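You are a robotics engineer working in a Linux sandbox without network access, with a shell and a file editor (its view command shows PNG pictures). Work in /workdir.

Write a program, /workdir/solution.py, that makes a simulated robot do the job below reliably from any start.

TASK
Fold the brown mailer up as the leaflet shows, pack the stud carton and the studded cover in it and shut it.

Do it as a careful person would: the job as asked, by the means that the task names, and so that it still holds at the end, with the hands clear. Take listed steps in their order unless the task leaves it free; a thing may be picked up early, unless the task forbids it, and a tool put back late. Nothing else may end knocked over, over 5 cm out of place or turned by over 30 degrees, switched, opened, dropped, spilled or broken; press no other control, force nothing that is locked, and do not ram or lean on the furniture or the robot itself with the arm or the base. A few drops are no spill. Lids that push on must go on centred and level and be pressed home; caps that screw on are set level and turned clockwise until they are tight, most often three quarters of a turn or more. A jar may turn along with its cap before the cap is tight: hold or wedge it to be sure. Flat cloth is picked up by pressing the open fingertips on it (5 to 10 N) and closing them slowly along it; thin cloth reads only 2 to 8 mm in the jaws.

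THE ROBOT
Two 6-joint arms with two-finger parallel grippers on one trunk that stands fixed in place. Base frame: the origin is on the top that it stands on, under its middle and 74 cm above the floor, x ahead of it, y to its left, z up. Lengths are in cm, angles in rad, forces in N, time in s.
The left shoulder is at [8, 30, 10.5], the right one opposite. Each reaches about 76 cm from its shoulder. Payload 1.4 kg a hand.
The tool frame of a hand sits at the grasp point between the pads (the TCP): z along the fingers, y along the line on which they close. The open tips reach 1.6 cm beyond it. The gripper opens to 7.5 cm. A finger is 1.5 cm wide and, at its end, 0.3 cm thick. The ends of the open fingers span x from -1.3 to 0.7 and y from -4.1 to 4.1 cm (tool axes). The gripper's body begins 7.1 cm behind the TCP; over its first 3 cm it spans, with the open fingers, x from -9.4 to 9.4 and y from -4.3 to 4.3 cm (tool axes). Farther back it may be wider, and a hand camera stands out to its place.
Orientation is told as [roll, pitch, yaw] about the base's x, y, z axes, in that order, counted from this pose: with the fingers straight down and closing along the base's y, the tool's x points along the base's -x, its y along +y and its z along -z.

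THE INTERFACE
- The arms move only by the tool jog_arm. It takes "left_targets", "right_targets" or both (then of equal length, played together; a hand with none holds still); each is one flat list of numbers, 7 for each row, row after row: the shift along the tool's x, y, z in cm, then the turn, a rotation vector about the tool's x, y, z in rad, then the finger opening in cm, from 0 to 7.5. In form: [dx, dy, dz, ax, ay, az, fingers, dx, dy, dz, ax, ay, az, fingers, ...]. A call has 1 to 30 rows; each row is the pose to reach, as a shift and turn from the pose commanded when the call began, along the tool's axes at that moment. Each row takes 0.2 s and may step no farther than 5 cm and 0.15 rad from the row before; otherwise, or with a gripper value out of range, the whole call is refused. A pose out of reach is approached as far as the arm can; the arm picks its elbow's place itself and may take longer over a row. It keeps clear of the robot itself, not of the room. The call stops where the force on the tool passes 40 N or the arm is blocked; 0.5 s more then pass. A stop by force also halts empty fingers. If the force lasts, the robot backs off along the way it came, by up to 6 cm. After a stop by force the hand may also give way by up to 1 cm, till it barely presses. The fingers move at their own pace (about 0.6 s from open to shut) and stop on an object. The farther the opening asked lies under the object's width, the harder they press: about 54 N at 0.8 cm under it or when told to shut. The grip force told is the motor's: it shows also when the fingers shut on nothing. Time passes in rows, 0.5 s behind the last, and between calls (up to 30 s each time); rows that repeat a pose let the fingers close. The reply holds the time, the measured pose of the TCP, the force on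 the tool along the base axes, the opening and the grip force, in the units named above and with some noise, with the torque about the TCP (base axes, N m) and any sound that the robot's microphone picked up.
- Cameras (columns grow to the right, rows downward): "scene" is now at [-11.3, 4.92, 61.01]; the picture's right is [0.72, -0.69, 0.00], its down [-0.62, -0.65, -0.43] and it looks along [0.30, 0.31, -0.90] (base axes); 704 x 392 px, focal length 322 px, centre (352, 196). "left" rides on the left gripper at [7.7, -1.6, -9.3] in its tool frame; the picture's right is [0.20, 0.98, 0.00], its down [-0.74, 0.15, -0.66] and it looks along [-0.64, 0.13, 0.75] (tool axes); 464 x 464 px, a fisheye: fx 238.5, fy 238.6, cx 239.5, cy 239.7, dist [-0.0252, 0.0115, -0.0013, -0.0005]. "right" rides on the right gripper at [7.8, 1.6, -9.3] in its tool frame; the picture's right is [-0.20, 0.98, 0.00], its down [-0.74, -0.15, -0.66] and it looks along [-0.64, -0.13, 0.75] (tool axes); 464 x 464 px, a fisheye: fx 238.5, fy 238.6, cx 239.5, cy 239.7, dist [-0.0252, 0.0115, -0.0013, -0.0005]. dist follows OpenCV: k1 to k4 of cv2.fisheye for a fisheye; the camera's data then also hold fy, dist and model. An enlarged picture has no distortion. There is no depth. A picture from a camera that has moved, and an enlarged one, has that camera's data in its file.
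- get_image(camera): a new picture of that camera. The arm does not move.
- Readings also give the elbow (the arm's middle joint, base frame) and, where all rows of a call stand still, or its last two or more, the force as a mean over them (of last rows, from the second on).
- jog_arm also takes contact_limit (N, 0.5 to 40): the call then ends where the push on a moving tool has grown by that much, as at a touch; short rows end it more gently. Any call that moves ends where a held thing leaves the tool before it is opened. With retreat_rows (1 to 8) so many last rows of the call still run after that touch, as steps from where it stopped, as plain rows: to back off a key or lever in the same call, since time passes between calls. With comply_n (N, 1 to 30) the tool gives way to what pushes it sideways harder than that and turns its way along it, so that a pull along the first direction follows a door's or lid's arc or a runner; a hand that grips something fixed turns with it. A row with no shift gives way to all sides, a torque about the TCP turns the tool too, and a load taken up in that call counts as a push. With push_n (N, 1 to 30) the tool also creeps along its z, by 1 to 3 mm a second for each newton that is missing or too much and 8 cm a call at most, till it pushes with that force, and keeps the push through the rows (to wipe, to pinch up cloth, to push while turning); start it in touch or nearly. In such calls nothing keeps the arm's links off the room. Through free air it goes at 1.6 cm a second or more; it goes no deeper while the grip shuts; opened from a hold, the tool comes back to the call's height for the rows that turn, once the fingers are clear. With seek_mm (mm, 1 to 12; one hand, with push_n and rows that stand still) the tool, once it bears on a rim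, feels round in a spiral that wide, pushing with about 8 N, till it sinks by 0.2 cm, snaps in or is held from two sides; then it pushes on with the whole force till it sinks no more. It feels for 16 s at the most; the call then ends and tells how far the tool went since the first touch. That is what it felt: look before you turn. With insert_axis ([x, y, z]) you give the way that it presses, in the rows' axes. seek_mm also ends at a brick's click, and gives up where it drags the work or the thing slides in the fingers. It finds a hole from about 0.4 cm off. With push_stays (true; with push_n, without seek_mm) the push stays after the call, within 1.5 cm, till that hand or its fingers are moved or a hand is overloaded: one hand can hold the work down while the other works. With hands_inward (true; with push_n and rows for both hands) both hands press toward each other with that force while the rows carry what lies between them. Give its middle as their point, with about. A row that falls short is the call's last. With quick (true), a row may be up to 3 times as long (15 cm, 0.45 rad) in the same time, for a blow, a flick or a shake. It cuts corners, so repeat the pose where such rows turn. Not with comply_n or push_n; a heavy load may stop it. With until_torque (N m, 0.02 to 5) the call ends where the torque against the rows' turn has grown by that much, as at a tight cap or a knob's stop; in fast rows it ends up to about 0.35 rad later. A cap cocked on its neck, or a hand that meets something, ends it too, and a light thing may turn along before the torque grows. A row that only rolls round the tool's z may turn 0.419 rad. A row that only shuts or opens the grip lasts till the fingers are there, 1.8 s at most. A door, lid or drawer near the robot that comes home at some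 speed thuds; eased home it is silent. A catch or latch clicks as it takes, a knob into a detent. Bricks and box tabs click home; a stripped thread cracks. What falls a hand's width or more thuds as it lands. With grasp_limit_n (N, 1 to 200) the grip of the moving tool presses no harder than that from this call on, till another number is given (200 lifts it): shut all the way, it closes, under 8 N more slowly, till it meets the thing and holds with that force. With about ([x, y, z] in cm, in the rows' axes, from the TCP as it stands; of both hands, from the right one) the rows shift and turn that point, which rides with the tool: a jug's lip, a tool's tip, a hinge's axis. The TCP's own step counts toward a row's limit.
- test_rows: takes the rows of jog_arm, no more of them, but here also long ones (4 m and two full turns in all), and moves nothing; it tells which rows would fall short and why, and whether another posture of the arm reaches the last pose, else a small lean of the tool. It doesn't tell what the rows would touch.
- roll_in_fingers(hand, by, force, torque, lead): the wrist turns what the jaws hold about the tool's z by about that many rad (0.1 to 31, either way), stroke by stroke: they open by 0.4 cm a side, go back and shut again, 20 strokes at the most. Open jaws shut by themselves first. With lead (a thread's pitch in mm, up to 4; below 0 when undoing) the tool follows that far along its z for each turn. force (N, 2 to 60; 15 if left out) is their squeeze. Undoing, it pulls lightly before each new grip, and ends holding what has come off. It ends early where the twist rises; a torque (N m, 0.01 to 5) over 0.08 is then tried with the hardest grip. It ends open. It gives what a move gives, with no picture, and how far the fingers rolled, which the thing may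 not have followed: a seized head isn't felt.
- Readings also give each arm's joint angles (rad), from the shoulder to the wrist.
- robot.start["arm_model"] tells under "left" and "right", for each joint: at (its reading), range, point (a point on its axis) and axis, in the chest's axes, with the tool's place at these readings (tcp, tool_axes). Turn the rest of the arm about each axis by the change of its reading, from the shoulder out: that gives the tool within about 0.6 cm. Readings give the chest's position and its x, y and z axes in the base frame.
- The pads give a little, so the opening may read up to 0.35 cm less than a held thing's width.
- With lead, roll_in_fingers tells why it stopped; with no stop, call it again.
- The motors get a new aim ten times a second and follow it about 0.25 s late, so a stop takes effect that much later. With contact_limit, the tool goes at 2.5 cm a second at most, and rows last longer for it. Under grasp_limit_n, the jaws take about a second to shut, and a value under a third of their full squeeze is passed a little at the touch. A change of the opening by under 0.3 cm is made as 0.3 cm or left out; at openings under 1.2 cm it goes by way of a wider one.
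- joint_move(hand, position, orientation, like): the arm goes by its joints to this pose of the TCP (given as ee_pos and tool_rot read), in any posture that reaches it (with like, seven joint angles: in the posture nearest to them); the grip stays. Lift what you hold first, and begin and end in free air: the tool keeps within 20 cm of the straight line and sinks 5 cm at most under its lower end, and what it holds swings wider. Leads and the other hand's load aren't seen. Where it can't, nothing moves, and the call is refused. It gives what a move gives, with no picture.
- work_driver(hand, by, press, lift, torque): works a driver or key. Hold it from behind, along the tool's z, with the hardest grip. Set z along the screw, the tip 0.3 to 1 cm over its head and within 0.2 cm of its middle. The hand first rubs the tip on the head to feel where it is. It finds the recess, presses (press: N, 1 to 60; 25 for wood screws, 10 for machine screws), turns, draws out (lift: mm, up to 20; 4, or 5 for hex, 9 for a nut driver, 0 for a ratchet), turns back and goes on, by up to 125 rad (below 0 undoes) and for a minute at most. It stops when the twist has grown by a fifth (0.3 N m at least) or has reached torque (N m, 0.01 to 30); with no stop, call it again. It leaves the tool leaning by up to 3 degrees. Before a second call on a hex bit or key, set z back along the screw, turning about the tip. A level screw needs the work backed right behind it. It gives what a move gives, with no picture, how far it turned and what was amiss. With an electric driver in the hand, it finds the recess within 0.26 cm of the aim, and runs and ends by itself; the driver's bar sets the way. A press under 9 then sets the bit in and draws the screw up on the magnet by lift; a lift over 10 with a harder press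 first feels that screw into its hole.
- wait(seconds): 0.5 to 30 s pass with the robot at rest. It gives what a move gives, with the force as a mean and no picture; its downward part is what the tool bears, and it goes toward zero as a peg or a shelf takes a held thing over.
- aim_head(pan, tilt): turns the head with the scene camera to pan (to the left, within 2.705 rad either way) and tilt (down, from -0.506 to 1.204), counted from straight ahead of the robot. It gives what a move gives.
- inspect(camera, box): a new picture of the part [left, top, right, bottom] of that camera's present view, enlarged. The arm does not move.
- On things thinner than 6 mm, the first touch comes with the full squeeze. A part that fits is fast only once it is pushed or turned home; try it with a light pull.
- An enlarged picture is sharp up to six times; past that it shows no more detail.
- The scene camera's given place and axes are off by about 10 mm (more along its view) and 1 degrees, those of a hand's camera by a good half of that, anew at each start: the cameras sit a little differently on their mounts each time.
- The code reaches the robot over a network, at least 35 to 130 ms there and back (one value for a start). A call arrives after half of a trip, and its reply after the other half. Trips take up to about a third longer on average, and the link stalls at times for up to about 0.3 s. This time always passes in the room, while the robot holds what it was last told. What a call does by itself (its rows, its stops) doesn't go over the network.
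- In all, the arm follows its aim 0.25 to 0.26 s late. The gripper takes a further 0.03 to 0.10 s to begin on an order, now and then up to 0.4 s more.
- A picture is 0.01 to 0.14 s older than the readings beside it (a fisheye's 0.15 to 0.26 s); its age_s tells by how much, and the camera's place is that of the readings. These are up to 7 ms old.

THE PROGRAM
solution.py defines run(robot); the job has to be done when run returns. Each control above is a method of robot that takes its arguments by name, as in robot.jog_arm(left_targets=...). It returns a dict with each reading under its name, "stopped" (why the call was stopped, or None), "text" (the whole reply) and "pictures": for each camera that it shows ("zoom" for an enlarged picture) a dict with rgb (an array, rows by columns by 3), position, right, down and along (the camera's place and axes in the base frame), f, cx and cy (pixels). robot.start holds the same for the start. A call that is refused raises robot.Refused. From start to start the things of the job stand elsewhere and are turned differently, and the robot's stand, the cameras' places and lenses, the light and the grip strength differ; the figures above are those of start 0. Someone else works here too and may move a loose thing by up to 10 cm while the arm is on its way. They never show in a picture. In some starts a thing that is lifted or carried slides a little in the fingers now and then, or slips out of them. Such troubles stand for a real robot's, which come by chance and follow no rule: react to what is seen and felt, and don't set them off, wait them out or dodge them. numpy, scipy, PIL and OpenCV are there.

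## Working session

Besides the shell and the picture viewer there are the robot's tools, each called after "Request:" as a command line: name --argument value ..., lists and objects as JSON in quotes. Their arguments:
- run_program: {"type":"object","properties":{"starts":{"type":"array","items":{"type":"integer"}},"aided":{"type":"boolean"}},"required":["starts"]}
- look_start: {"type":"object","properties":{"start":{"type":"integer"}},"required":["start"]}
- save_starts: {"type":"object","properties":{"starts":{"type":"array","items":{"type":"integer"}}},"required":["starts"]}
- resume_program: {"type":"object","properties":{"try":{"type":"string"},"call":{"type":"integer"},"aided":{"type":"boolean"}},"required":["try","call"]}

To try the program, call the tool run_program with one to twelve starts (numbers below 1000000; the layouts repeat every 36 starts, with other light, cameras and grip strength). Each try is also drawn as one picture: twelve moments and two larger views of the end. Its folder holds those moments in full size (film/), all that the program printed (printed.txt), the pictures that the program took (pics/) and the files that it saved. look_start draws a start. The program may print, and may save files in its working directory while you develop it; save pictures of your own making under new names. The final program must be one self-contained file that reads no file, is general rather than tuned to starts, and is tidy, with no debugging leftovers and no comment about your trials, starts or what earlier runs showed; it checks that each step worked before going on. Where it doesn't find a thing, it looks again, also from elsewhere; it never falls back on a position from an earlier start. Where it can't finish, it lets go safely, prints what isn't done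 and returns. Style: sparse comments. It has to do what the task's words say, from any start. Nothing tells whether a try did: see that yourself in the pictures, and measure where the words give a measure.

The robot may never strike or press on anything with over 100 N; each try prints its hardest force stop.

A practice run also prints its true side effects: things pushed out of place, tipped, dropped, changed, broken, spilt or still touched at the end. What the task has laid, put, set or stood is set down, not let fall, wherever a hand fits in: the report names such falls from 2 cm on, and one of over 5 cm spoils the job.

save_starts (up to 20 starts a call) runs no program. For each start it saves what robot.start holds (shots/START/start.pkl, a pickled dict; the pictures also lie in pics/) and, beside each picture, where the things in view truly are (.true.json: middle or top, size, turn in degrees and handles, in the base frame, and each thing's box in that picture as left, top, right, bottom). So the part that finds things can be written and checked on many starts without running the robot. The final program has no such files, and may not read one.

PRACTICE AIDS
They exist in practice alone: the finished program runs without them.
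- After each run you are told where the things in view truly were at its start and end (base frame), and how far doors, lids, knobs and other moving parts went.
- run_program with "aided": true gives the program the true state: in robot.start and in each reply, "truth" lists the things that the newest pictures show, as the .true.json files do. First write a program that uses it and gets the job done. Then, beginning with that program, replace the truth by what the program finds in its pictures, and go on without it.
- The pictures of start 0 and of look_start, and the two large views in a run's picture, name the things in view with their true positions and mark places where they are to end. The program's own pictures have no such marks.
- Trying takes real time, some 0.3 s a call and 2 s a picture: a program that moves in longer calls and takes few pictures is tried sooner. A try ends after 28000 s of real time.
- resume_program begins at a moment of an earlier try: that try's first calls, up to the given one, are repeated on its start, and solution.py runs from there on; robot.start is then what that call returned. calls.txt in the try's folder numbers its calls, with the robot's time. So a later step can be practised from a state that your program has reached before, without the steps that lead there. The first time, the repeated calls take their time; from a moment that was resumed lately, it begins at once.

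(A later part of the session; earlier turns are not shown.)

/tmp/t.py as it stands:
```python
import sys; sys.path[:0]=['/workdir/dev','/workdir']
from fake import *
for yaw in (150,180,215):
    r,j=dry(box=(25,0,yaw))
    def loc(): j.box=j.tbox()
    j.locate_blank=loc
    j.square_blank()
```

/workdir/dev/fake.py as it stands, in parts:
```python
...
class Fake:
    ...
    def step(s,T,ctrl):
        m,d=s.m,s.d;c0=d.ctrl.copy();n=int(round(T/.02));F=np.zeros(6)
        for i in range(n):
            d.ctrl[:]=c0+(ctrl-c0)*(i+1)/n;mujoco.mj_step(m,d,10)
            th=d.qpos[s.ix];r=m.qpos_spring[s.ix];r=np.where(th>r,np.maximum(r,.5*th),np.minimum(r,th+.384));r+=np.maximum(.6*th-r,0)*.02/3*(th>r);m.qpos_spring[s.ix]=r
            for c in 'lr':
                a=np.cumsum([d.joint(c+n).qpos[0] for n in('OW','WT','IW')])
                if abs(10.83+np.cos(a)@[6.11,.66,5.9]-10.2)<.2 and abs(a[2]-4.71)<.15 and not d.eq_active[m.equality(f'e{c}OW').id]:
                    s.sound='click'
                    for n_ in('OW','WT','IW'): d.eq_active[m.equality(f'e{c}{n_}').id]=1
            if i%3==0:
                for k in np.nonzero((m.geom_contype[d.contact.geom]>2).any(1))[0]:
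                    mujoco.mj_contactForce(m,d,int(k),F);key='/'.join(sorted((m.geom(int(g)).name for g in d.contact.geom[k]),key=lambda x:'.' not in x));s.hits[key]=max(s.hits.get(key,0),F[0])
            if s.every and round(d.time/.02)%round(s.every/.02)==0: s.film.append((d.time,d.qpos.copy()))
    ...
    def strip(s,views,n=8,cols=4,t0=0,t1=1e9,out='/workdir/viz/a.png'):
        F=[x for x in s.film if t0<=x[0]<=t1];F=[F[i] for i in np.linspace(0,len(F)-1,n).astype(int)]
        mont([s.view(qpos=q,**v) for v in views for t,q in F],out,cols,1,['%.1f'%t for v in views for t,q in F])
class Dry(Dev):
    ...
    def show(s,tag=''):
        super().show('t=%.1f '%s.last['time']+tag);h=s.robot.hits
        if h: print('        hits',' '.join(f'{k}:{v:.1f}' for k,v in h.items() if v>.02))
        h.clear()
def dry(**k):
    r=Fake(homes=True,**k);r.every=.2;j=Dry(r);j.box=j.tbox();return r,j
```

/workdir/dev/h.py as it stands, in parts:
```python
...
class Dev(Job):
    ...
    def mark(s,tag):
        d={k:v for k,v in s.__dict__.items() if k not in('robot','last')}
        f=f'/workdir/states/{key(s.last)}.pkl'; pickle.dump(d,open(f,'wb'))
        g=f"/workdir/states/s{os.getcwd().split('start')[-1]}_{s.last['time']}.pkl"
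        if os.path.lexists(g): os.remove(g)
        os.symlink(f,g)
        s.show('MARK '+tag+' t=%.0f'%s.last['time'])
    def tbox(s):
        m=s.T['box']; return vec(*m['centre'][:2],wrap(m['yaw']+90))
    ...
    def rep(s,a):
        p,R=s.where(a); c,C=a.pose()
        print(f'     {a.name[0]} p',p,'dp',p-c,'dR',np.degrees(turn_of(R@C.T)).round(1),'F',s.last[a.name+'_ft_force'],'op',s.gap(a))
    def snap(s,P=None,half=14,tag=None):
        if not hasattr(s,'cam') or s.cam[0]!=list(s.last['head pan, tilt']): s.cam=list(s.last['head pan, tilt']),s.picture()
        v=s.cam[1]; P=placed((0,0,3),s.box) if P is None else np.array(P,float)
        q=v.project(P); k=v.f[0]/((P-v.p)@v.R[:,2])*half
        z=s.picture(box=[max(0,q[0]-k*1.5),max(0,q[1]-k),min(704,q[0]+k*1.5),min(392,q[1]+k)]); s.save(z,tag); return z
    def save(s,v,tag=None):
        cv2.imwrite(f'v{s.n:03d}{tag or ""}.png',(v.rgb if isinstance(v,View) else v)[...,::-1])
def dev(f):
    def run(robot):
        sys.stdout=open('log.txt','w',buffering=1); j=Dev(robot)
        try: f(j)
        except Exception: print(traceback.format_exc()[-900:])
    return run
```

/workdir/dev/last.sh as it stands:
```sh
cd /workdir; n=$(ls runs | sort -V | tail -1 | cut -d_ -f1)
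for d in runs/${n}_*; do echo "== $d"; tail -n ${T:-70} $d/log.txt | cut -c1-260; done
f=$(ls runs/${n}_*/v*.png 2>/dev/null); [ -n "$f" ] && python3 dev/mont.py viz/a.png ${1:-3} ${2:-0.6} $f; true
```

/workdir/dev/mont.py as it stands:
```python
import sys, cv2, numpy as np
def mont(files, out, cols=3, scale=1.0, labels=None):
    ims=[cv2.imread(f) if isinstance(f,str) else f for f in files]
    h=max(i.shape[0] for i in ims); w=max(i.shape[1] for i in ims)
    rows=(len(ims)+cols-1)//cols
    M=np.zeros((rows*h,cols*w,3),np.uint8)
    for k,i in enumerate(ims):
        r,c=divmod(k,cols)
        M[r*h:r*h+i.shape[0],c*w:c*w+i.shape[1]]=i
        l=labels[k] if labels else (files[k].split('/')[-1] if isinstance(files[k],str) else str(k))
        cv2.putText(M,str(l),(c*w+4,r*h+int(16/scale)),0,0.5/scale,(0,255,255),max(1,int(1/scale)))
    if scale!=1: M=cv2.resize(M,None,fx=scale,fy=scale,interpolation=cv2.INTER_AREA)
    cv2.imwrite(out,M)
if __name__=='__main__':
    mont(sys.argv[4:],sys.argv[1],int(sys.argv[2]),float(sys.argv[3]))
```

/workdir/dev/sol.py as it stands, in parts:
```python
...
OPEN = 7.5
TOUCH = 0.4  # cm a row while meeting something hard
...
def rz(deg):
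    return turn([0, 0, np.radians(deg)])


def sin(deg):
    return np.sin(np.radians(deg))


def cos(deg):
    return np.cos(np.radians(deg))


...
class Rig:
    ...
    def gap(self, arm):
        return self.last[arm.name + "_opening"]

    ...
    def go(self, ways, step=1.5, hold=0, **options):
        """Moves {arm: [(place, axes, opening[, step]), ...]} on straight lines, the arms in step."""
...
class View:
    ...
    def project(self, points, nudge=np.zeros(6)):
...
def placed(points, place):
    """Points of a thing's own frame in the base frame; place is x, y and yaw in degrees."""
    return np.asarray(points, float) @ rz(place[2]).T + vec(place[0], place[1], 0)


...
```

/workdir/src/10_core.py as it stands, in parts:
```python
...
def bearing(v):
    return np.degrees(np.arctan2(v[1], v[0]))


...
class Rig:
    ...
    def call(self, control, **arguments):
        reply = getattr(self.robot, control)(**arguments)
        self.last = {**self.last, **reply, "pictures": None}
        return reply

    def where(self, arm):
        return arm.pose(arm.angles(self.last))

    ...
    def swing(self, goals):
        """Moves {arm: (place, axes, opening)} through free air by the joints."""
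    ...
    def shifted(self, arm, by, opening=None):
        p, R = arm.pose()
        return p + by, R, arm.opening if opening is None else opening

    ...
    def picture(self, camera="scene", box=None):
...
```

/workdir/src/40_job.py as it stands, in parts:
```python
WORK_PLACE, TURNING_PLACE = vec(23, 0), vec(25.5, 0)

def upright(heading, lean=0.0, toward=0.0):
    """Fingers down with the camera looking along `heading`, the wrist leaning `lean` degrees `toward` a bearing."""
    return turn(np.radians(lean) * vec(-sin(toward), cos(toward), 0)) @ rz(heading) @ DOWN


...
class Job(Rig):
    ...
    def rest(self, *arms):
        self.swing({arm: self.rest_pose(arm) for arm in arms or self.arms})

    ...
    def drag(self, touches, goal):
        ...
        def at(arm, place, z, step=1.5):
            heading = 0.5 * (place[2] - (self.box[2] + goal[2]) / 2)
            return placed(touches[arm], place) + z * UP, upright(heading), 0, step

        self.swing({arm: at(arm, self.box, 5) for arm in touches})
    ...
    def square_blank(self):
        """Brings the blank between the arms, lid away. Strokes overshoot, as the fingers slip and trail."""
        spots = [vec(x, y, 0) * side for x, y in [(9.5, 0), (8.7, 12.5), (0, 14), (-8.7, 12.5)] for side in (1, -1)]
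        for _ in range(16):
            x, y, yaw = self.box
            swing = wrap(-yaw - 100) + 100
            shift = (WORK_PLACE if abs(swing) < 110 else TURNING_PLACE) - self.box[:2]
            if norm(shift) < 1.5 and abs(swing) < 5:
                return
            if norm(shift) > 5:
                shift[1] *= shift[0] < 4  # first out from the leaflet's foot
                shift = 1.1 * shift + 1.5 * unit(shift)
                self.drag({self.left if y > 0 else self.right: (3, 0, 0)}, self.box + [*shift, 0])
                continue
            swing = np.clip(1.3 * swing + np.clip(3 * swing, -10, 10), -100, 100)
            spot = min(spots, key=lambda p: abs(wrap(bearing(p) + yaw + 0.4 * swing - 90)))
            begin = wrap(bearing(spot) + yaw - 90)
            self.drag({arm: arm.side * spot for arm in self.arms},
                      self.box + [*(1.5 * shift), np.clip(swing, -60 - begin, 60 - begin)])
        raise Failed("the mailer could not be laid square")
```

```bash
cd /workdir; python3 - <<'E'
s=open('src/40_job.py').read()
s=s.replace('''            heading = 0.5 * (place[2] - (self.box[2] + goal[2]) / 2)
            return placed(touches[arm], place) + z * UP, upright(heading), 0, step
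''','''            p = placed(touches[arm], place) + z * UP
            return p, upright(0.7 * bearing(p - arm.base)), 0, step
''').replace('[(9.5, 0), (8.7, 12.5), (0, 14), (-8.7, 12.5)]','[(9.3, 12.3), (0, 14.5), (-9.3, 12.3)]').replace('0.4 * swing - 90','0.2 * swing - 90').replace('-60 - begin, 60 - begin','-72 - begin, 72 - begin').replace('vec(25.5, 0)','vec(25, 0)')
open('src/40_job.py','w').write(s)
E
sed -i 's/(150,180,215)/(150,165,180,200,215,292)/' /tmp/t.py; python3 /tmp/t.py | sed -E 's/[lr]\.f[01]\/[a-zA-Z]+:[0-9.]+ ?//g' | grep -v 'hits $'
```

```text
[3] t=13.5 [ 25.   0. 250.] [  25.1    0.9 -138.3] box [  25.1    0.9 -138.3]  
[6] t=26.4 [ 24.95  -0.45 -70.91] [ 24.9   0.7 -89.9] box [ 24.9   0.7 -89.9]  
[10] t=41.6 [22.05 -0.35 10.1 ] [ 21.7  -0.7 -23. ] box [ 21.7  -0.7 -23. ]  lFE=5 rBE=2
[13] t=52.9 [23.65  0.35 16.9 ] [23.1 -1.  -2.6] box [23.1 -1.  -2.6]  lFE=5 rBE=2
[3] t=13.3 [ 25.   0. 252.] [  24.5    0.2 -135.6] box [  24.5    0.2 -135.6]  
[6] t=25.2 [ 25.25  -0.1  -70.91] [ 25.1   0.7 -86.8] box [ 25.1   0.7 -86.8]  
[10] t=40.2 [21.95 -0.35 13.2 ] [ 21.6  -0.5 -19.4] box [ 21.6  -0.5 -19.4]  lFE=4 rBE=3
[13] t=51.3 [23.7   0.25 15.82] [23.  -0.9 -2.7] box [23.  -0.9 -2.7]  lFE=4 rBE=3
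[3] t=13.3 [ 25.   0. -80.] [  25.     0.2 -101.1] box [  25.     0.2 -101.1]  
[7] t=28.5 [22.  -0.1 -1.1] [ 22.1  -0.6 -35.1] box [ 22.1  -0.6 -35.1]  lFE=4 rBE=3
[10] t=40.0 [23.45  0.3  20.53] [23.1  0.1  2.2] box [23.1  0.1  2.2]  lFE=5 rBE=3
[3] t=13.3 [ 25.     0.   -70.91] [ 24.7   0.4 -92.6] box [ 24.7   0.4 -92.6]  
[7] t=28.5 [22.15 -0.2   7.4 ] [ 21.6  -0.8 -26.9] box [ 21.6  -0.8 -26.9]  lFE=4 rBE=2
[10] t=39.8 [23.7   0.4  18.07] [23.3 -0.9 -1.8] box [23.3 -0.9 -1.8]  lFE=4 rBE=2
[3] t=13.3 [ 25.     0.   -70.91] [ 24.9   0.7 -91.6] box [ 24.9   0.7 -91.6]  
[7] t=28.5 [22.05 -0.35  8.4 ] [ 21.8  -0.7 -24.9] box [ 21.8  -0.7 -24.9]  lFE=4 rBE=2
[10] t=39.8 [23.6   0.35 17.47] [23.3 -0.8 -1.9] box [23.3 -0.8 -1.9]  lFE=4 rBE=2
[4] t=15.2 [22.   0.  30.4] [21.8 -0.  -0.4] box [21.8 -0.  -0.4]  lFE=5 rBE=4
```

```bash
cd /workdir; for d in runs/01[0-5]*; do echo == $d; cat $d/log.txt $d/printed.txt 2>/dev/null | grep ' box ' | grep '=' | sed 's/box.*0 \([a-zA-Z]*=\)/\1/' | cut -c1-70 | tr '\n' ';' | cut -c1-1500; echo; done; ls pics shots/12/pics
```

```text
== runs/010_start0

== runs/011_start0
[40]  lIW=2 lWT=2 lOW=4;[55]  lIW=2 lWT=2;

== runs/012_start0
[41]  lIW=2 lWT=2 lOW=4;[42]  lIW=5 lWT=6 lOW=8;[43]  lIW=11 lWT=11 lOW=2;[45]  lIW=17 lWT=14 lOW=8;[46] released lIW=6 lWT=3 lOW=4;[48] waited lIW=6 lWT=3 lOW=4;[50]  lWT=6;[51] 45 lIW=6 lWT=3 lOW=4;[52] released lIW=6 lWT=3 lOW=4;[53] waited lIW=6 lWT=3 lOW=4;[54] 70 lIW=9 lWT=6 lOW=6;[55] released lIW=6 lWT=3 lOW=5;[56] waited lIW=6 lWT=3 lOW=5;[57] 90 lIW=12 lWT=9 lOW=12;[59] released lIW=6 lWT=3 lOW=5;[60] waited lIW=6 lWT=3 lOW=5;[61] 105 lOW=14;[62] released lIW=6 lWT=3 lOW=5;[63] waited lIW=6 lWT=3 lOW=5;[64] 120 lIW=15 lWT=12 lOW=13;[65] released lIW=6 lWT=3 lOW=5;[66] waited lIW=6 lWT=3 lOW=5;[67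] 140 lOW=14;[69] released lIW=6 lWT=3 lOW=4;[70] waited lIW=6 lWT=3 lOW=4;[71] waited lIW=6 lWT=3 lOW=4;

== runs/013_start0
[49]  lIW=6 lWT=3 lOW=4;[51]  lIW=11 lWT=9 lOW=29;[52] 45 lIW=11 lWT=8 lOW=34;[53] released lIW=6 lWT=3 lOW=13;[54] waited lIW=6 lWT=3 lOW=13;[56] 70 lIW=6 lWT=3 lOW=53;[57] released lIW=6 lWT=3 lOW=23;[58] waited lIW=6 lWT=3 lOW=23;[60] 90 lIW=6 lWT=3 lOW=78;[62] released lIW=6 lWT=3 lOW=36;[63] waited lIW=6 lWT=3 lOW=36;[64] 105 lIW=6 lWT=3 lOW=98;[65] released lIW=6 lWT=3 lOW=46;[66] waited lIW=6 lWT=3 lOW=46;[67] 120 lIW=6 lWT=3 lOW=115;[68] released lIW=6 lWT=3 lOW=56;[69] waited lIW=6 lWT=3 lOW=56;[70] 140 lIW=6 lWT=3 lOW=135;[72] released lIW=6 lWT=3 lOW=69;[73] waited lIW=6 lWT=3 lOW=69;[74] waited lIW=6 lWT=3 lOW=69;

== runs/014_start0
[71]  lIW=6 lWT=3 lOW=135;[73] 155 lIW=6 lWT=3 lOW=141;[74] released lIW=6 lWT=3 lOW=77;[75] 170 lIW=6 lWT=3 lOW=142;[76] released lIW=6 lWT=3 lOW=80;[77] 185 lIW=6 lWT=3 lOW=142;[79] released lIW=6 lWT=3 lOW=82;[81] back lIW=5 lWT=2 lOW=42;[82] released lIW=5 lWT=2 lOW=63;[83] back lIW=4 lOW=2;[84] released lIW=4 lOW=24;

== runs/015_start0
[64]  lIW=6 lWT=3 lOW=36;[66] (100, 0) lIW=6 lWT=3 lOW=91;[67] released lIW=6 lWT=3 lOW=43;[69] (100, 5) lIW=6 lWT=3 lOW=92;[70] released lIW=6 lWT=3 lOW=51;[72] (100, 30) lIW=6 lWT=3 lOW=94;[73] released lIW=6 lWT=3 lOW=53;[74] (152, 0) lIW=6 lWT=3 lOW=140;[75] released lIW=6 lWT=3 lOW=72;[77] (152, 2) lIW=6 lWT=3 lOW=140;[78] released lIW=6 lWT=3 lOW=80;[80] (152, 5) lIW=6 lWT=3 lOW=140;[81] released lIW=6 lWT=3 lOW=83;[83] (152, 10) lIW=6 lWT=3 lOW=140;[84] released lIW=6 lWT=3 lOW=83;[86] (152, 30) lIW=6 lWT=3 lOW=140;[87] released lIW=6 lWT=3 lOW=83;[89] (152, 30) lIW=6 lWT=3 lOW=140;[90] released lIW=6 lWT=3 lOW=83;[91] waited lIW=6 lWT=3 lOW=83;[92] waited lIW=6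 lWT=3 lOW=83;[93] waited lIW=6 lWT=3 lOW=83;

pics:

shots/12/pics:
000_left.json
000_left.png
000_left.true.json
000_right.json
000_right.png
000_right.true.json
000_scene.json
000_scene.png
000_scene.true.json
```

```bash
cd /workdir; python3 - <<'E'
s=open('dev/fake.py').read()
s=s.replace('np.maximum(r,.5*th)','np.maximum(r,.55*(th-.122))').replace('np.maximum(.6*th-r,0)','np.maximum(.63*(th-.122)-r,0)')
open('dev/fake.py','w').write(s)
E
cat > src/50_fold.py <<'E'
    def on(self, arm, point, axes, opening=0.0, step=1.5, finger=0):
        """A pose told for the left hand in the box's frame, mirrored for the right hand.

        With `finger` (1 or -1) the point is the tip of the finger on that side of the tool's y.
        """
        mirror, spin = np.diag([1.0, arm.side, 1.0]), rz(self.box[2])
        middle = vec(*point) - finger * opening / 2 * axes[:, 1]
        return placed(mirror @ middle, self.box), spin @ mirror @ axes @ mirror, opening, step

    def press(self, arm, x, y, axes, opening=0.0, above=8):
        """Holds the box down by a panel that lies on the table."""
        self.swing({arm: self.on(arm, (x, y, above), axes, opening)})
        self.go({arm: [self.on(arm, (x, y, 1), axes, opening), self.on(arm, (x, y, -1.8), axes, opening, TOUCH)]})

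    def leave(self, arm, by):
        self.go({arm: [self.shifted(arm, rz(self.box[2]) @ (vec(*by) * [1, arm.side, 1]))]}, step=2.5)
        self.rest(arm)

    def raise_front(self):
        hand, holder = self.left, self.right

        def at(x, z, lean, step=0.6):
            return self.on(hand, (x, 5, z), upright(-90, lean, 180), OPEN, step, finger=-1)

        self.press(holder, 3, -8.5, upright(0, 15, 90) , above=5) if 0 else self.press(holder, 3, 8.5, upright(0, 20, 90), above=5)
        self.swing({hand: at(-13.4, 5, 15)})
        self.go({hand: [at(-13.4, 0.8, 15, 1.5), at(-13.4, -0.25, 15, TOUCH), at(-11, -0.25, 15, TOUCH)]})
        self.show("in"); self.rep(hand)
        for angle, lean in [(10, 20), (20, 25), (35, 30), (50, 30), (70, 25), (90, 20), (110, 15), (130, 10), (146, 10)]:
            self.go({hand: [at(-6.15 - 4.7 * cos(angle), 4.7 * sin(angle), lean)]})
            self.show(f"{angle}")
        self.call("wait", seconds=6)
        self.go({hand: [at(-5, 7, 10, 1.5), at(-7, 9, 10, 1.5)]})
        self.rest(hand)
        self.show("front")

E
cat > /tmp/t.py <<'E'
import sys; sys.path[:0]=['/workdir/dev','/workdir']
from fake import *
r,j=dry(box=(23,0,0))
j.raise_front()
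r.strip([dict(az=200,el=25,at=(18,0,6))],8,t0=6,t1=26)
E
python3 /tmp/t.py
```

```text
[4] t=13.2 in box [23.1  0.2  0.2]  
        hits r.f1/floor:16.0 l.f1/table:21.8 l.f1/FW:1.2
     l p [14.47  5.    0.89] dp [-1.15 -0.01  0.17] dR [-0.2  2.4  0.1] F [0, 0, 0] op 7.53
[5] t=14.3 10 box [23.2  0.2 -0.4]  FW=6
        hits l.f1/table:4.4 r.f1/floor:15.3 l.f1/FW:4.8
[6] t=15.2 20 box [23.3  0.3 -0.8]  FW=13
        hits r.f1/floor:12.7 l.f1/FW:4.7
[7] t=16.3 35 box [23.4  0.3 -1.1]  FW=24
        hits r.f1/floor:12.6 l.f1/FW:5.7
[8] t=17.4 50 box [23.5  0.3 -1.4]  FW=36
        hits r.f1/floor:12.6 l.f1/FW:7.7
[9] t=18.5 70 box [23.6  0.3 -1.5]  FW=33
        hits r.f1/floor:12.7 l.f1/FW:8.7
[10] t=19.6 90 box [23.6  0.3 -1.5]  FW=23
        hits r.f1/floor:12.7
[11] t=20.9 110 box [23.6  0.3 -1.5]  FW=23
        hits r.f1/floor:12.7
[12] t=22.2 130 box [23.6  0.3 -1.5]  FW=23
        hits r.f1/floor:12.7
[13] t=23.3 146 box [23.6  0.3 -1.5]  FW=23
        hits r.f1/floor:12.7
[16] t=35.5 front box [23.6  0.3 -1.5]  FW=23
        hits r.f1/floor:12.7
```

View /workdir/viz/a.png

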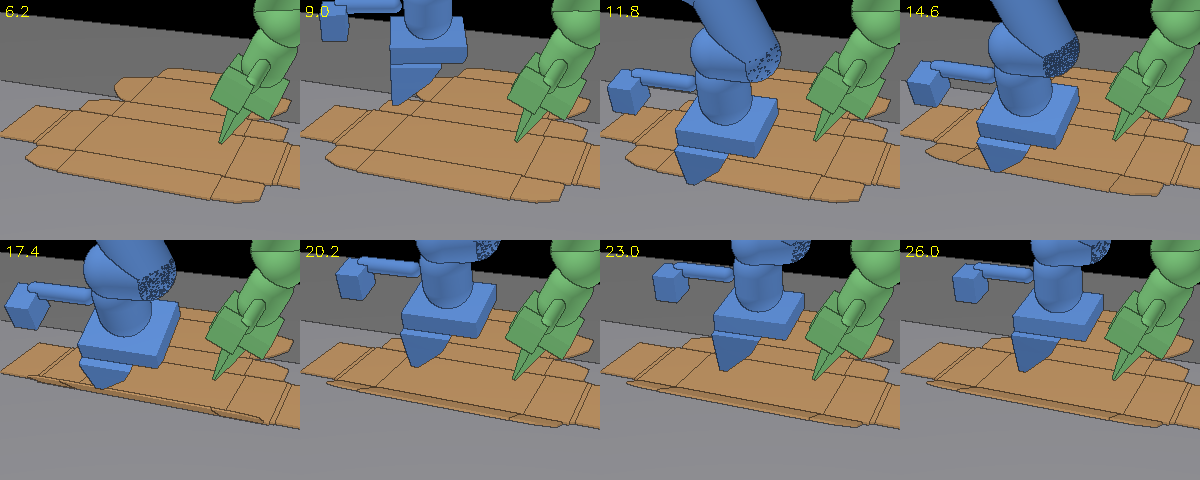

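```bash
cd /workdir; python3 - <<'E'
s=open('src/50_fold.py').read()
i=s.index('    def raise_front')
s=s[:i]+'''    def pry(self, hand, at, width, angle):
        """Lifts a flat panel's edge by friction so that it stays a little raised.

        at(out, z, lean, step) is the outer fingertip's pose, `out` counted from the panel's crease.
        """
        self.swing({hand: at(width + 1.1, 5, 15)})
        self.go({hand: [at(width + 1.1, 0.8, 15), at(width + 1.1, -0.25, 15, TOUCH), at(width - 1.3, -0.25, 15, TOUCH),
                        *(at((width - 1.2) * cos(a), width * sin(a), 15, 0.5) for a in np.linspace(0, angle, 4)[1:])]})
        self.show("pried"); self.rep(hand)
        self.go({hand: [at(width + 1.2, width * sin(angle), 15)]})
        self.show("left")

    def raise_front(self):
        hand, holder = self.left, self.right

        def at(out, z, lean, step=1.5):
            return self.on(hand, (-6.15 - out, 6, z), upright(-90, lean, 180), OPEN, step, finger=-1)

        self.press(holder, 3, 8.5, upright(0, 20, 90), above=5)
        self.pry(hand, at, 6.13, 35)
        self.go({hand: [at(7.2, 0.3, 25, 1)]})
        for angle, lean in [(5, 25), (20, 30), (35, 30), (50, 30), (70, 25), (90, 20), (110, 15), (130, 10), (147, 10)]:
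            self.go({hand: [at(4.7 * cos(angle), 4.7 * sin(angle), lean, 0.6)]})
            self.show(f"{angle}")
        self.rep(hand); self.snap()
        self.call("wait", seconds=6)
        self.go({hand: [at(-1, 7, 10), at(1, 9, 10)]})
        self.rest(hand)
        self.show("front")

'''
open('src/50_fold.py','w').write(s)
E
python3 /tmp/t.py | tail -12; cat > solution.py <<'E'
import sys; sys.path.insert(0,'/workdir/dev')
from h import *
def main(j):
    j.raise_front(); j.mark('front'); j.snap()
run=dev(main)
E
```

```text
        hits r.f1/floor:12.7 l.f1/FW:1.0
[12] t=24.2 90 box [23.3  0.3 -0.5]  FW=82
        hits r.f1/floor:12.7 l.f1/FW:1.6
[13] t=25.5 110 box [23.3  0.3 -0.6]  FW=102
        hits r.f1/floor:12.7 l.f1/FW:2.0
[14] t=26.8 130 box [23.3  0.3 -0.6]  FW=123
        hits r.f1/floor:12.7 l.f1/FW:2.4
[15] t=27.9 147 box [23.3  0.3 -0.6]  FW=136
        hits r.f1/floor:12.8 l.f1/FW:5.0
     l p [23.84  5.97  3.65] dp [-0.64 -0.04  0.44] dR [-0.4  1.1 -0.1] F [0, 0, 0] op 7.52
[18] t=40.1 front box [23.5  0.3 -1. ]  FW=80
        hits r.f1/floor:12.9 l.f1/FW:5.0
```

Request:
resume_program --try "021_start13" --call 138 --aided true

```text
start 13: the program ran to its end; ended at 311 s after 21 calls; force stops 0; side effects: spares box is still touched; picture: runs/022_start13/film.png
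truly, at the start (base frame, cm): brown mailer middle [21.8, 1.4, 0.2], turned 79.0 degrees; stud carton middle [9.1, 60.9, 1.0], turned -2.0 degrees; brown mailer inside top [21.4, 1.5, 0.3], turned 79.0 degrees; studded cover middle [19.3, 36.6, 0.9], turned -129.0 degrees; brown mailer left front ear middle [28.2, -13.3, 0.2], turned to -0.0 degrees (shut 90.0, open 0.0); brown mailer left inner wall middle [17.9, -18.8, 0.2], turned to 0.0 degrees (shut 90.0, open 0.0); brown mailer left wall top middle [18.6, -15.6, 0.2], turned to 0.0 degrees (shut 90.0, open 0.0); brown mailer left outer wall middle [19.2, -12.2, 0.2], turned to 0.0 degrees (shut 90.0, open 0.0); brown mailer front wall middle [30.8, -0.3, 0.2], turned to 0.0 degrees (shut 90.0, open 0.0); brown mailer left back ear middle [10.4, -9.9, 0.2], turned to 0.0 degrees (shut 90.0, open 0.0); brown mailer right inner wall middle [25.6, 21.7, 0.2], turned to 0.0 degrees (shut 90.0, open 0.0); brown mailer back wall middle [12.7, 3.1, 0.2], turned to -0.0 degrees (shut 90.0, open 0.0); brown mailer right front ear middle [33.2, 12.7, 0.2], turned to -0.0 degrees (shut 90.0, open 0.0); brown mailer right wall top middle [25.0, 18.4, 0.2], turned to 0.0 degrees (shut 90.0, open 0.0)
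truly, at the end (base frame, cm): brown mailer middle [23.7, 0.0, 0.2], turned -95.0 degrees; stud carton middle [9.1, 60.9, 1.0], turned -2.0 degrees; brown mailer inside top [24.1, -0.1, 0.3], turned -95.0 degrees; studded cover middle [19.3, 36.6, 0.9], turned -129.0 degrees; brown mailer right outer wall middle [22.4, -13.9, 0.2], turned to 0.0 degrees (shut 90.0, open 0.0); brown mailer right back ear middle [31.4, -14.1, 0.2], turned to 0.5 degrees (shut 90.0, open 0.0); brown mailer right wall top middle [22.0, -17.2, 0.2], turned to 0.7 degrees (shut 90.0, open 0.0); brown mailer back wall middle [32.8, -0.9, 0.2], turned to 0.1 degrees (shut 90.0, open 0.0); brown mailer right inner wall middle [21.7, -20.5, 0.2], turned to -0.0 degrees (shut 90.0, open 0.0); brown mailer right front ear middle [13.4, -12.3, 0.2], turned to 0.8 degrees (shut 90.0, open 0.0); brown mailer front wall middle [14.5, 0.8, 0.2], turned to 0.1 degrees (shut 90.0, open 0.0); brown mailer right lid wing middle [40.8, -13.7, 0.2], turned to 0.4 degrees (shut 90.0, open 0.0); brown mailer lid middle [41.8, -1.8, 0.1], turned to -0.3 degrees (shut 90.0, open 0.0); brown mailer left back ear middle [34.0, 12.3, 0.2], turned to 0.3 degrees (shut 90.0, open 0.0); brown mailer left outer wall middle [25.0, 13.8, 0.2], turned to 0.0 degrees (shut 90.0, open 0.0); brown mailer left front ear middle [15.9, 14.0, 0.2], turned to 0.9 degrees (shut 90.0, open 0.0)
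truly, parts that move: brown mailer left front ear turns from 90 (shut) to 0 (open) degrees: -0 at the start, -0 to 0.9 on the way, 0.9 at the end; brown mailer left inner wall turns from 90 (shut) to 0 (open) degrees: 0 at the start, 0 to 0 on the way, -0 at the end; brown mailer left wall top turns from 90 (shut) to 0 (open) degrees: 0 at the start, 0 to 0.7 on the way, 0.4 at the end; brown mailer left outer wall turns from 90 (shut) to 0 (open) degrees: 0 at the start, 0 to 0.1 on the way, 0 at the end; brown mailer front wall turns from 90 (shut) to 0 (open) degrees: 0 at the start, -0.1 to 0.2 on the way, 0.1 at the end; brown mailer left back ear turns from 90 (shut) to 0 (open) degrees: 0 at the start, 0 to 0.4 on the way, 0.3 at the end; brown mailer right inner wall turns from 90 (shut) to 0 (open) degrees: 0 at the start, 0 to 0 on the way, -0 at the end; brown mailer back wall turns from 90 (shut) to 0 (open) degrees: -0 at the start, -0.1 to 0.1 on the way, 0.1 at the end
```

```bash
sh /workdir/dev/last.sh 2 0.8
```

```text
== runs/022_start13
[142] pried box [23.7 -0.1 -5. ]  
     l p [17.07  5.75  4.36] dp [-0.16 -0.06 -0.12] dR [ 0.1  0.7 -0.4] F [-0.7, 1.2, -3.0] op 7.49
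[143] left box [23.7 -0.1 -5. ]  
[145] 5 box [23.7 -0.1 -5. ]  
[146] 20 box [23.7 -0.1 -5. ]  
[147] 35 box [23.7 -0.1 -5. ]  
[148] 50 box [23.7 -0.1 -5. ]  
[149] 70 box [23.7 -0.1 -5. ]  
[150] 90 box [23.7 -0.1 -5. ]  
[151] 110 box [23.7 -0.1 -5. ]  
[152] 130 box [23.7 -0.1 -5. ]  
[153] 147 box [23.7 -0.1 -5. ]  
     l p [25.36  5.22  3.63] dp [ 0.1  -0.03  0.42] dR [ 0.   4.6 -0.1] F [-1.1, 1.5, 1.8] op 7.49
[158] front box [23.7  0.  -5. ]  
[158] MARK front t=311 box [23.7  0.  -5. ]  
```

View /workdir/viz/a.png

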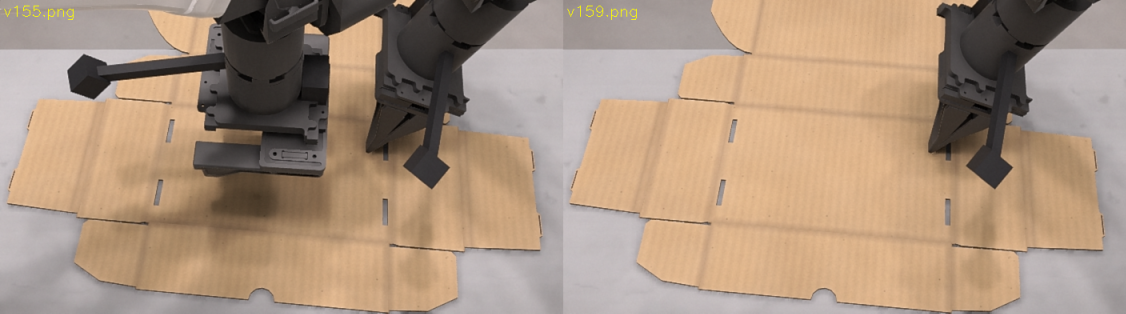

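```bash
cd /workdir; cat > solution.py <<'E'
import sys; sys.path.insert(0,'/workdir/dev')
from h import *
def main(j):
    hand=j.left
    def at(out, z, lean, step=1.5):
        return j.on(hand, (-6.15 - out, 6, z), upright(-90, lean, 180), OPEN, step, finger=-1)
    def tip(tag):
        p,R=j.where(hand); t=(p-R[:,1]*j.gap(hand)/2-[*j.box[:2],0])@rz(j.box[2]); print(tag,'tip out %.2f z %.2f'%(-6.15-t[0],t[2]),j.last['left_ft_force'],j.gap(hand),j.T['box']['centre'],j.T['FW']['now'])
    j.press(j.right, 3, 8.5, upright(0, 20, 90), above=5); j.rep(j.right)
    for lean,zz in ((15,-.25),(15,-.8),(30,-.8)):
        j.swing({hand: at(7.2, 3, lean)}); tip('above')
        j.go({hand:[at(7.2,.8,lean),at(7.2,zz,lean,TOUCH)]}); tip('down')
        if zz>-.3: j.save(j.picture('left'))
        for o in (6.2,5.5,4.8,4.1):
            j.go({hand:[at(o,zz,lean,TOUCH)]}); tip(o)
        if zz>-.3: j.save(j.picture('left'))
        for z in (.3,1,2,3):
            j.go({hand:[at(4.1,z,lean,TOUCH)]}); tip(('z',z))
        j.go({hand:[at(7.2,3,lean)]})
run=dev(main)
E
```

```text
(no output)
```

Request:
resume_program --try "021_start13" --call 138 --aided true

```text
start 13: the program ran to its end; ended at 314 s after 37 calls; force stops 0; side effects: spares box is still touched; picture: runs/023_start13/film.png
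truly, at the start (base frame, cm): brown mailer middle [21.8, 1.4, 0.2], turned 79.0 degrees; stud carton middle [9.1, 60.9, 1.0], turned -2.0 degrees; brown mailer inside top [21.4, 1.5, 0.3], turned 79.0 degrees; studded cover middle [19.3, 36.6, 0.9], turned -129.0 degrees; brown mailer left front ear middle [28.2, -13.3, 0.2], turned to -0.0 degrees (shut 90.0, open 0.0); brown mailer left inner wall middle [17.9, -18.8, 0.2], turned to 0.0 degrees (shut 90.0, open 0.0); brown mailer left wall top middle [18.6, -15.6, 0.2], turned to 0.0 degrees (shut 90.0, open 0.0); brown mailer left outer wall middle [19.2, -12.2, 0.2], turned to 0.0 degrees (shut 90.0, open 0.0); brown mailer front wall middle [30.8, -0.3, 0.2], turned to 0.0 degrees (shut 90.0, open 0.0); brown mailer left back ear middle [10.4, -9.9, 0.2], turned to 0.0 degrees (shut 90.0, open 0.0); brown mailer right inner wall middle [25.6, 21.7, 0.2], turned to 0.0 degrees (shut 90.0, open 0.0); brown mailer back wall middle [12.7, 3.1, 0.2], turned to -0.0 degrees (shut 90.0, open 0.0); brown mailer right front ear middle [33.2, 12.7, 0.2], turned to -0.0 degrees (shut 90.0, open 0.0); brown mailer right wall top middle [25.0, 18.4, 0.2], turned to 0.0 degrees (shut 90.0, open 0.0)
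truly, at the end (base frame, cm): brown mailer middle [24.1, 0.2, 0.2], turned -98.0 degrees; stud carton middle [9.1, 60.9, 1.0], turned -2.0 degrees; brown mailer inside top [24.5, 0.1, 0.3], turned -98.0 degrees; studded cover middle [19.3, 36.6, 0.9], turned -129.0 degrees; brown mailer right outer wall middle [22.3, -13.6, 0.2], turned to 0.0 degrees (shut 90.0, open 0.0); brown mailer right back ear middle [31.4, -14.2, 0.2], turned to 0.5 degrees (shut 90.0, open 0.0); brown mailer right wall top middle [21.8, -17.0, 0.2], turned to 0.7 degrees (shut 90.0, open 0.0); brown mailer front wall middle [15.0, 1.4, 0.2], turned to 0.0 degrees (shut 90.0, open 0.0); brown mailer back wall middle [33.3, -1.1, 0.2], turned to 0.1 degrees (shut 90.0, open 0.0); brown mailer right inner wall middle [21.4, -20.3, 0.2], turned to -0.0 degrees (shut 90.0, open 0.0); brown mailer right front ear middle [13.4, -11.7, 0.2], turned to 0.8 degrees (shut 90.0, open 0.0); brown mailer left front ear middle [16.9, 14.5, 0.2], turned to 0.9 degrees (shut 90.0, open 0.0); brown mailer right lid wing middle [40.7, -14.2, 0.2], turned to 0.4 degrees (shut 90.0, open 0.0); brown mailer left outer wall middle [26.0, 13.9, 0.2], turned to -0.0 degrees (shut 90.0, open 0.0); brown mailer lid middle [42.2, -2.3, 0.1], turned to -0.2 degrees (shut 90.0, open 0.0); brown mailer left wall top middle [26.5, 17.3, 0.2], turned to 0.4 degrees (shut 90.0, open 0.0)
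truly, parts that move: brown mailer left front ear turns from 90 (shut) to 0 (open) degrees: -0 at the start, -0 to 0.9 on the way, 0.9 at the end; brown mailer left inner wall turns from 90 (shut) to 0 (open) degrees: 0 at the start, 0 to 0 on the way, -0 at the end; brown mailer left wall top turns from 90 (shut) to 0 (open) degrees: 0 at the start, 0 to 0.4 on the way, 0.4 at the end; brown mailer left outer wall turns from 90 (shut) to 0 (open) degrees: 0 at the start, 0 to 0.1 on the way, -0 at the end; brown mailer front wall turns from 90 (shut) to 0 (open) degrees: 0 at the start, 0 to 0.1 on the way, 0 at the end; brown mailer left back ear turns from 90 (shut) to 0 (open) degrees: 0 at the start, 0 to 0.4 on the way, 0.4 at the end; brown mailer right inner wall turns from 90 (shut) to 0 (open) degrees: 0 at the start, 0 to 0 on the way, -0 at the end; brown mailer back wall turns from 90 (shut) to 0 (open) degrees: -0 at the start, -0 to 0.1 on the way, 0.1 at the end
```

```bash
sh /workdir/dev/last.sh 2 1
```

```text
== runs/023_start13
     r p [25.6  -8.94 -0.19] dp [-0.16  0.38  1.61] dR [ 1.7  0.4 -0.3] F [-0.3, -4.5, 13.7] op 0.0
above tip out 7.14 z 2.69 [1.3, -2.5, -0.5] 7.49 [23.4, -0.3, 0.2] 0.1
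down tip out 7.18 z -0.13 [0.4, -0.5, 4.5] 7.46 [23.4, -0.3, 0.2] 0.1
6.2 tip out 6.42 z -0.08 [-1.9, 2.2, 5.9] 7.49 [23.4, -0.3, 0.2] 0.1
5.5 tip out 6.15 z -0.11 [-3.1, -0.7, 2.6] 7.49 [23.4, -0.3, 0.2] 0.1
4.8 tip out 5.69 z -0.10 [-2.2, 1.7, 0.8] 7.49 [23.5, -0.2, 0.2] -0.0
4.1 tip out 5.11 z -0.09 [-3.7, 4.3, -0.3] 7.49 [24.0, 0.0, 0.2] 0.0
('z', 0.3) tip out 4.58 z 0.32 [-0.4, 0.9, -1.1] 7.49 [24.1, 0.0, 0.2] 0.0
('z', 1) tip out 4.30 z 0.88 [-0.3, 0.6, -1.9] 7.49 [24.1, 0.0, 0.2] 0.0
('z', 2) tip out 4.30 z 1.79 [-0.2, -0.6, -1.6] 7.49 [24.1, 0.0, 0.2] 0.0
('z', 3) tip out 4.24 z 2.87 [0.9, 0.3, -1.6] 7.49 [24.1, 0.0, 0.2] 0.0
above tip out 7.20 z 2.94 [0.7, -1.8, 0.2] 7.49 [24.1, 0.1, 0.2] 0.0
down tip out 7.20 z -0.13 [0.4, -0.7, 6.7] 7.46 [24.1, 0.1, 0.2] 0.0
6.2 tip out 6.98 z -0.14 [-4.1, 2.3, 6.3] 7.49 [24.1, 0.1, 0.2] 0.0
5.5 tip out 6.97 z -0.13 [-4.6, 3.6, 3.7] 7.49 [24.1, 0.1, 0.2] 0.0
4.8 tip out 6.49 z -0.15 [-6.0, 3.0, 4.8] 7.49 [24.1, 0.1, 0.2] 0.0
4.1 tip out 5.66 z -0.15 [-2.9, 3.4, 0.0] 7.49 [24.1, 0.1, 0.2] 0.0
('z', 0.3) tip out 4.46 z 0.45 [-1.6, 0.5, -3.2] 7.49 [24.1, 0.1, 0.2] 0.0
('z', 1) tip out 4.33 z 1.20 [-0.6, -0.8, -3.0] 7.49 [24.1, 0.1, 0.2] 0.0
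('z', 2) tip out 4.35 z 2.19 [-0.3, 0.2, -1.7] 7.49 [24.1, 0.1, 0.2] 0.0
('z', 3) tip out 4.32 z 3.16 [-0.6, 0.0, -1.7] 7.49 [24.1, 0.1, 0.2] 0.0
above tip out 7.24 z 2.93 [0.3, 0.9, 1.2] 7.49 [24.1, 0.1, 0.2] 0.0
down tip out 7.24 z 2.92 [1.3, 0.3, 0.4] 7.49 [24.1, 0.1, 0.2] 0.0
6.2 tip out 6.12 z 2.95 [-1.0, -0.7, 0.8] 7.49 [24.1, 0.1, 0.2] 0.0
5.5 tip out 5.46 z 2.91 [-0.9, -2.2, 0.4] 7.49 [24.1, 0.1, 0.2] 0.0
4.8 tip out 4.69 z 2.92 [-1.1, -1.4, 0.4] 7.49 [24.1, 0.1, 0.2] 0.0
4.1 tip out 3.93 z 2.90 [-1.1, -2.8, 1.0] 7.49 [24.1, 0.1, 0.2] 0.0
('z', 0.3) tip out 3.74 z 3.87 [-0.6, 0.0, -2.5] 7.49 [24.1, 0.1, 0.2] 0.0
('z', 1) tip out 3.67 z 4.56 [-0.3, 0.4, -1.3] 7.49 [24.1, 0.1, 0.2] 0.0
('z', 2) tip out 3.60 z 5.59 [-0.5, 0.3, -2.1] 7.49 [24.1, 0.1, 0.2] 0.0
('z', 3) tip out 3.46 z 6.57 [-0.4, -1.0, -1.7] 7.49 [24.1, 0.2, 0.2] 0.0
```

View /workdir/viz/a.png

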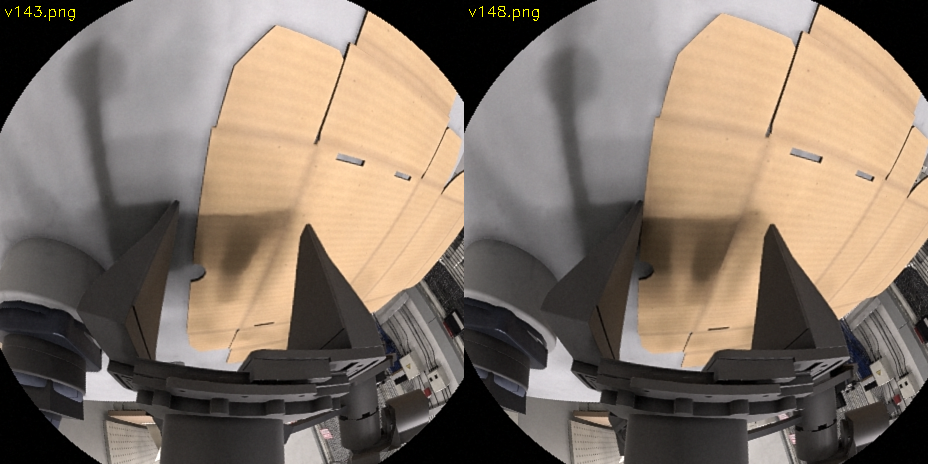

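```bash
cd /workdir; cat > solution.py <<'E'
import sys; sys.path.insert(0,'/workdir/dev')
from h import *
def main(j):
    hand=j.left
    j.press(j.right, 0, 5, upright(-90, 0, 90), OPEN, above=5); j.rep(j.right)
    def edge():
        a=np.cumsum([j.T[k]['now'] for k in('lOW','lWT','lIW')]); return round(float(sin(a)@[6.11,.66,5.9]),2)
    V=[('pad',l,upright(0,l,90),OPEN,1) for l in (-5,5,15,30,45,60,72)]+[('edge',l,upright(-90,l,90),0,0) for l in (-10,10,35)]+[('back',l,upright(0,l,90),0,0) for l in (20,50)]
    for name,l,R,op,fg in V:
      for zz,st in((-.3,.4),(-.3,2)):
        j.box=j.tbox()+[0,.07,0]; j.box[2]=bearing(np.array(j.T['lIW']['pivot'])-j.T['box']['centre'])-90
        at=lambda out,z,step=1.5: j.on(hand,(0,23.5+out,z),R,op,step,finger=fg)
        def tip():
            p,R=j.where(hand); t=(p+fg*R[:,1]*j.gap(hand)/2-[*j.box[:2],0])@rz(j.box[2]); return '(%.2f %.2f F%s e%s)'%(t[1]-23.5,t[2],j.last['left_ft_force'][1:],edge())
        j.swing({hand: at(1.6, 4)}); o=[]
        j.go({hand:[at(1.6,.8),at(1.6,zz,TOUCH)]}); o.append(tip())
        j.go({hand:[at(-1.8,zz,TOUCH)]}); o.append(tip())
        if st<1 and l in(15,60): v=j.picture('left'); q=v.project(placed((0,23.5,0),j.box)); j.save(j.picture('left',[q[0]-40,q[1]-40,q[0]+40,q[1]+40]))
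        j.go({hand:[at(-1.8,1.3,st)]}); o.append(tip())
        j.go({hand:[at(1.6,1.3),at(1.6,4)]}); print(name,l,st,*o,edge(),j.T['box']['centre'][1])
run=dev(main)
E
```

```text
(no output)
```

Request:
resume_program --try "021_start13" --call 138 --aided true

```text
start 13: the program ran to its end; ended at 465 s after 126 calls; force stops 1, the hardest at 40 N; side effects: spares box is still touched; picture: runs/024_start13/film.png
truly, at the start (base frame, cm): brown mailer middle [21.8, 1.4, 0.2], turned 79.0 degrees; stud carton middle [9.1, 60.9, 1.0], turned -2.0 degrees; brown mailer inside top [21.4, 1.5, 0.3], turned 79.0 degrees; studded cover middle [19.3, 36.6, 0.9], turned -129.0 degrees; brown mailer left front ear middle [28.2, -13.3, 0.2], turned to -0.0 degrees (shut 90.0, open 0.0); brown mailer left inner wall middle [17.9, -18.8, 0.2], turned to 0.0 degrees (shut 90.0, open 0.0); brown mailer left wall top middle [18.6, -15.6, 0.2], turned to 0.0 degrees (shut 90.0, open 0.0); brown mailer left outer wall middle [19.2, -12.2, 0.2], turned to 0.0 degrees (shut 90.0, open 0.0); brown mailer front wall middle [30.8, -0.3, 0.2], turned to 0.0 degrees (shut 90.0, open 0.0); brown mailer left back ear middle [10.4, -9.9, 0.2], turned to 0.0 degrees (shut 90.0, open 0.0); brown mailer right inner wall middle [25.6, 21.7, 0.2], turned to 0.0 degrees (shut 90.0, open 0.0); brown mailer back wall middle [12.7, 3.1, 0.2], turned to -0.0 degrees (shut 90.0, open 0.0); brown mailer right front ear middle [33.2, 12.7, 0.2], turned to -0.0 degrees (shut 90.0, open 0.0); brown mailer right wall top middle [25.0, 18.4, 0.2], turned to 0.0 degrees (shut 90.0, open 0.0)
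truly, at the end (base frame, cm): brown mailer middle [23.5, -5.6, 0.2], turned -92.0 degrees; stud carton middle [9.1, 60.9, 1.0], turned -2.0 degrees; brown mailer inside top [23.9, -5.6, 0.3], turned -92.0 degrees; studded cover middle [19.3, 36.6, 0.9], turned -129.0 degrees; brown mailer front wall middle [14.3, -5.2, 0.2], turned to 0.1 degrees (shut 90.0, open 0.0); brown mailer back wall middle [32.7, -5.9, 0.2], turned to 0.1 degrees (shut 90.0, open 0.0); brown mailer right outer wall middle [23.0, -19.4, 0.2], turned to -0.0 degrees (shut 90.0, open 0.0); brown mailer left outer wall middle [24.0, 8.3, 0.2], turned to 0.7 degrees (shut 90.0, open 0.0); brown mailer right front ear middle [13.9, -18.4, 0.2], turned to 0.6 degrees (shut 90.0, open 0.0); brown mailer left front ear middle [14.9, 8.0, 0.2], turned to 0.7 degrees (shut 90.0, open 0.0); brown mailer right back ear middle [32.0, -19.1, 0.2], turned to 0.4 degrees (shut 90.0, open 0.0); brown mailer left back ear middle [33.0, 7.3, 0.2], turned to 0.3 degrees (shut 90.0, open 0.0); brown mailer left inner wall middle [24.2, 15.0, 0.3], turned to 0.1 degrees (shut 90.0, open 0.0); brown mailer right wall top middle [22.8, -22.8, 0.2], turned to 0.6 degrees (shut 90.0, open 0.0); brown mailer left wall top middle [24.1, 11.7, 0.2], turned to 0.1 degrees (shut 90.0, open 0.0); brown mailer lid middle [41.7, -6.2, 0.1], turned to -0.2 degrees (shut 90.0, open 0.0)
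truly, parts that move: brown mailer left front ear turns from 90 (shut) to 0 (open) degrees: -0 at the start, -0 to 0.9 on the way, 0.7 at the end; brown mailer left inner wall turns from 90 (shut) to 0 (open) degrees: 0 at the start, 0 to 2.4 on the way, 0.1 at the end; brown mailer left wall top turns from 90 (shut) to 0 (open) degrees: 0 at the start, 0 to 2.7 on the way, 0.1 at the end; brown mailer left outer wall turns from 90 (shut) to 0 (open) degrees: 0 at the start, 0 to 5.3 on the way, 0.7 at the end; brown mailer front wall turns from 90 (shut) to 0 (open) degrees: 0 at the start, 0 to 0.1 on the way, 0.1 at the end; brown mailer left back ear turns from 90 (shut) to 0 (open) degrees: 0 at the start, 0 to 0.4 on the way, 0.3 at the end; brown mailer right inner wall turns from 90 (shut) to 0 (open) degrees: 0 at the start, 0 to 0 on the way, -0 at the end; brown mailer back wall turns from 90 (shut) to 0 (open) degrees: -0 at the start, -0 to 0.1 on the way, 0.1 at the end
```

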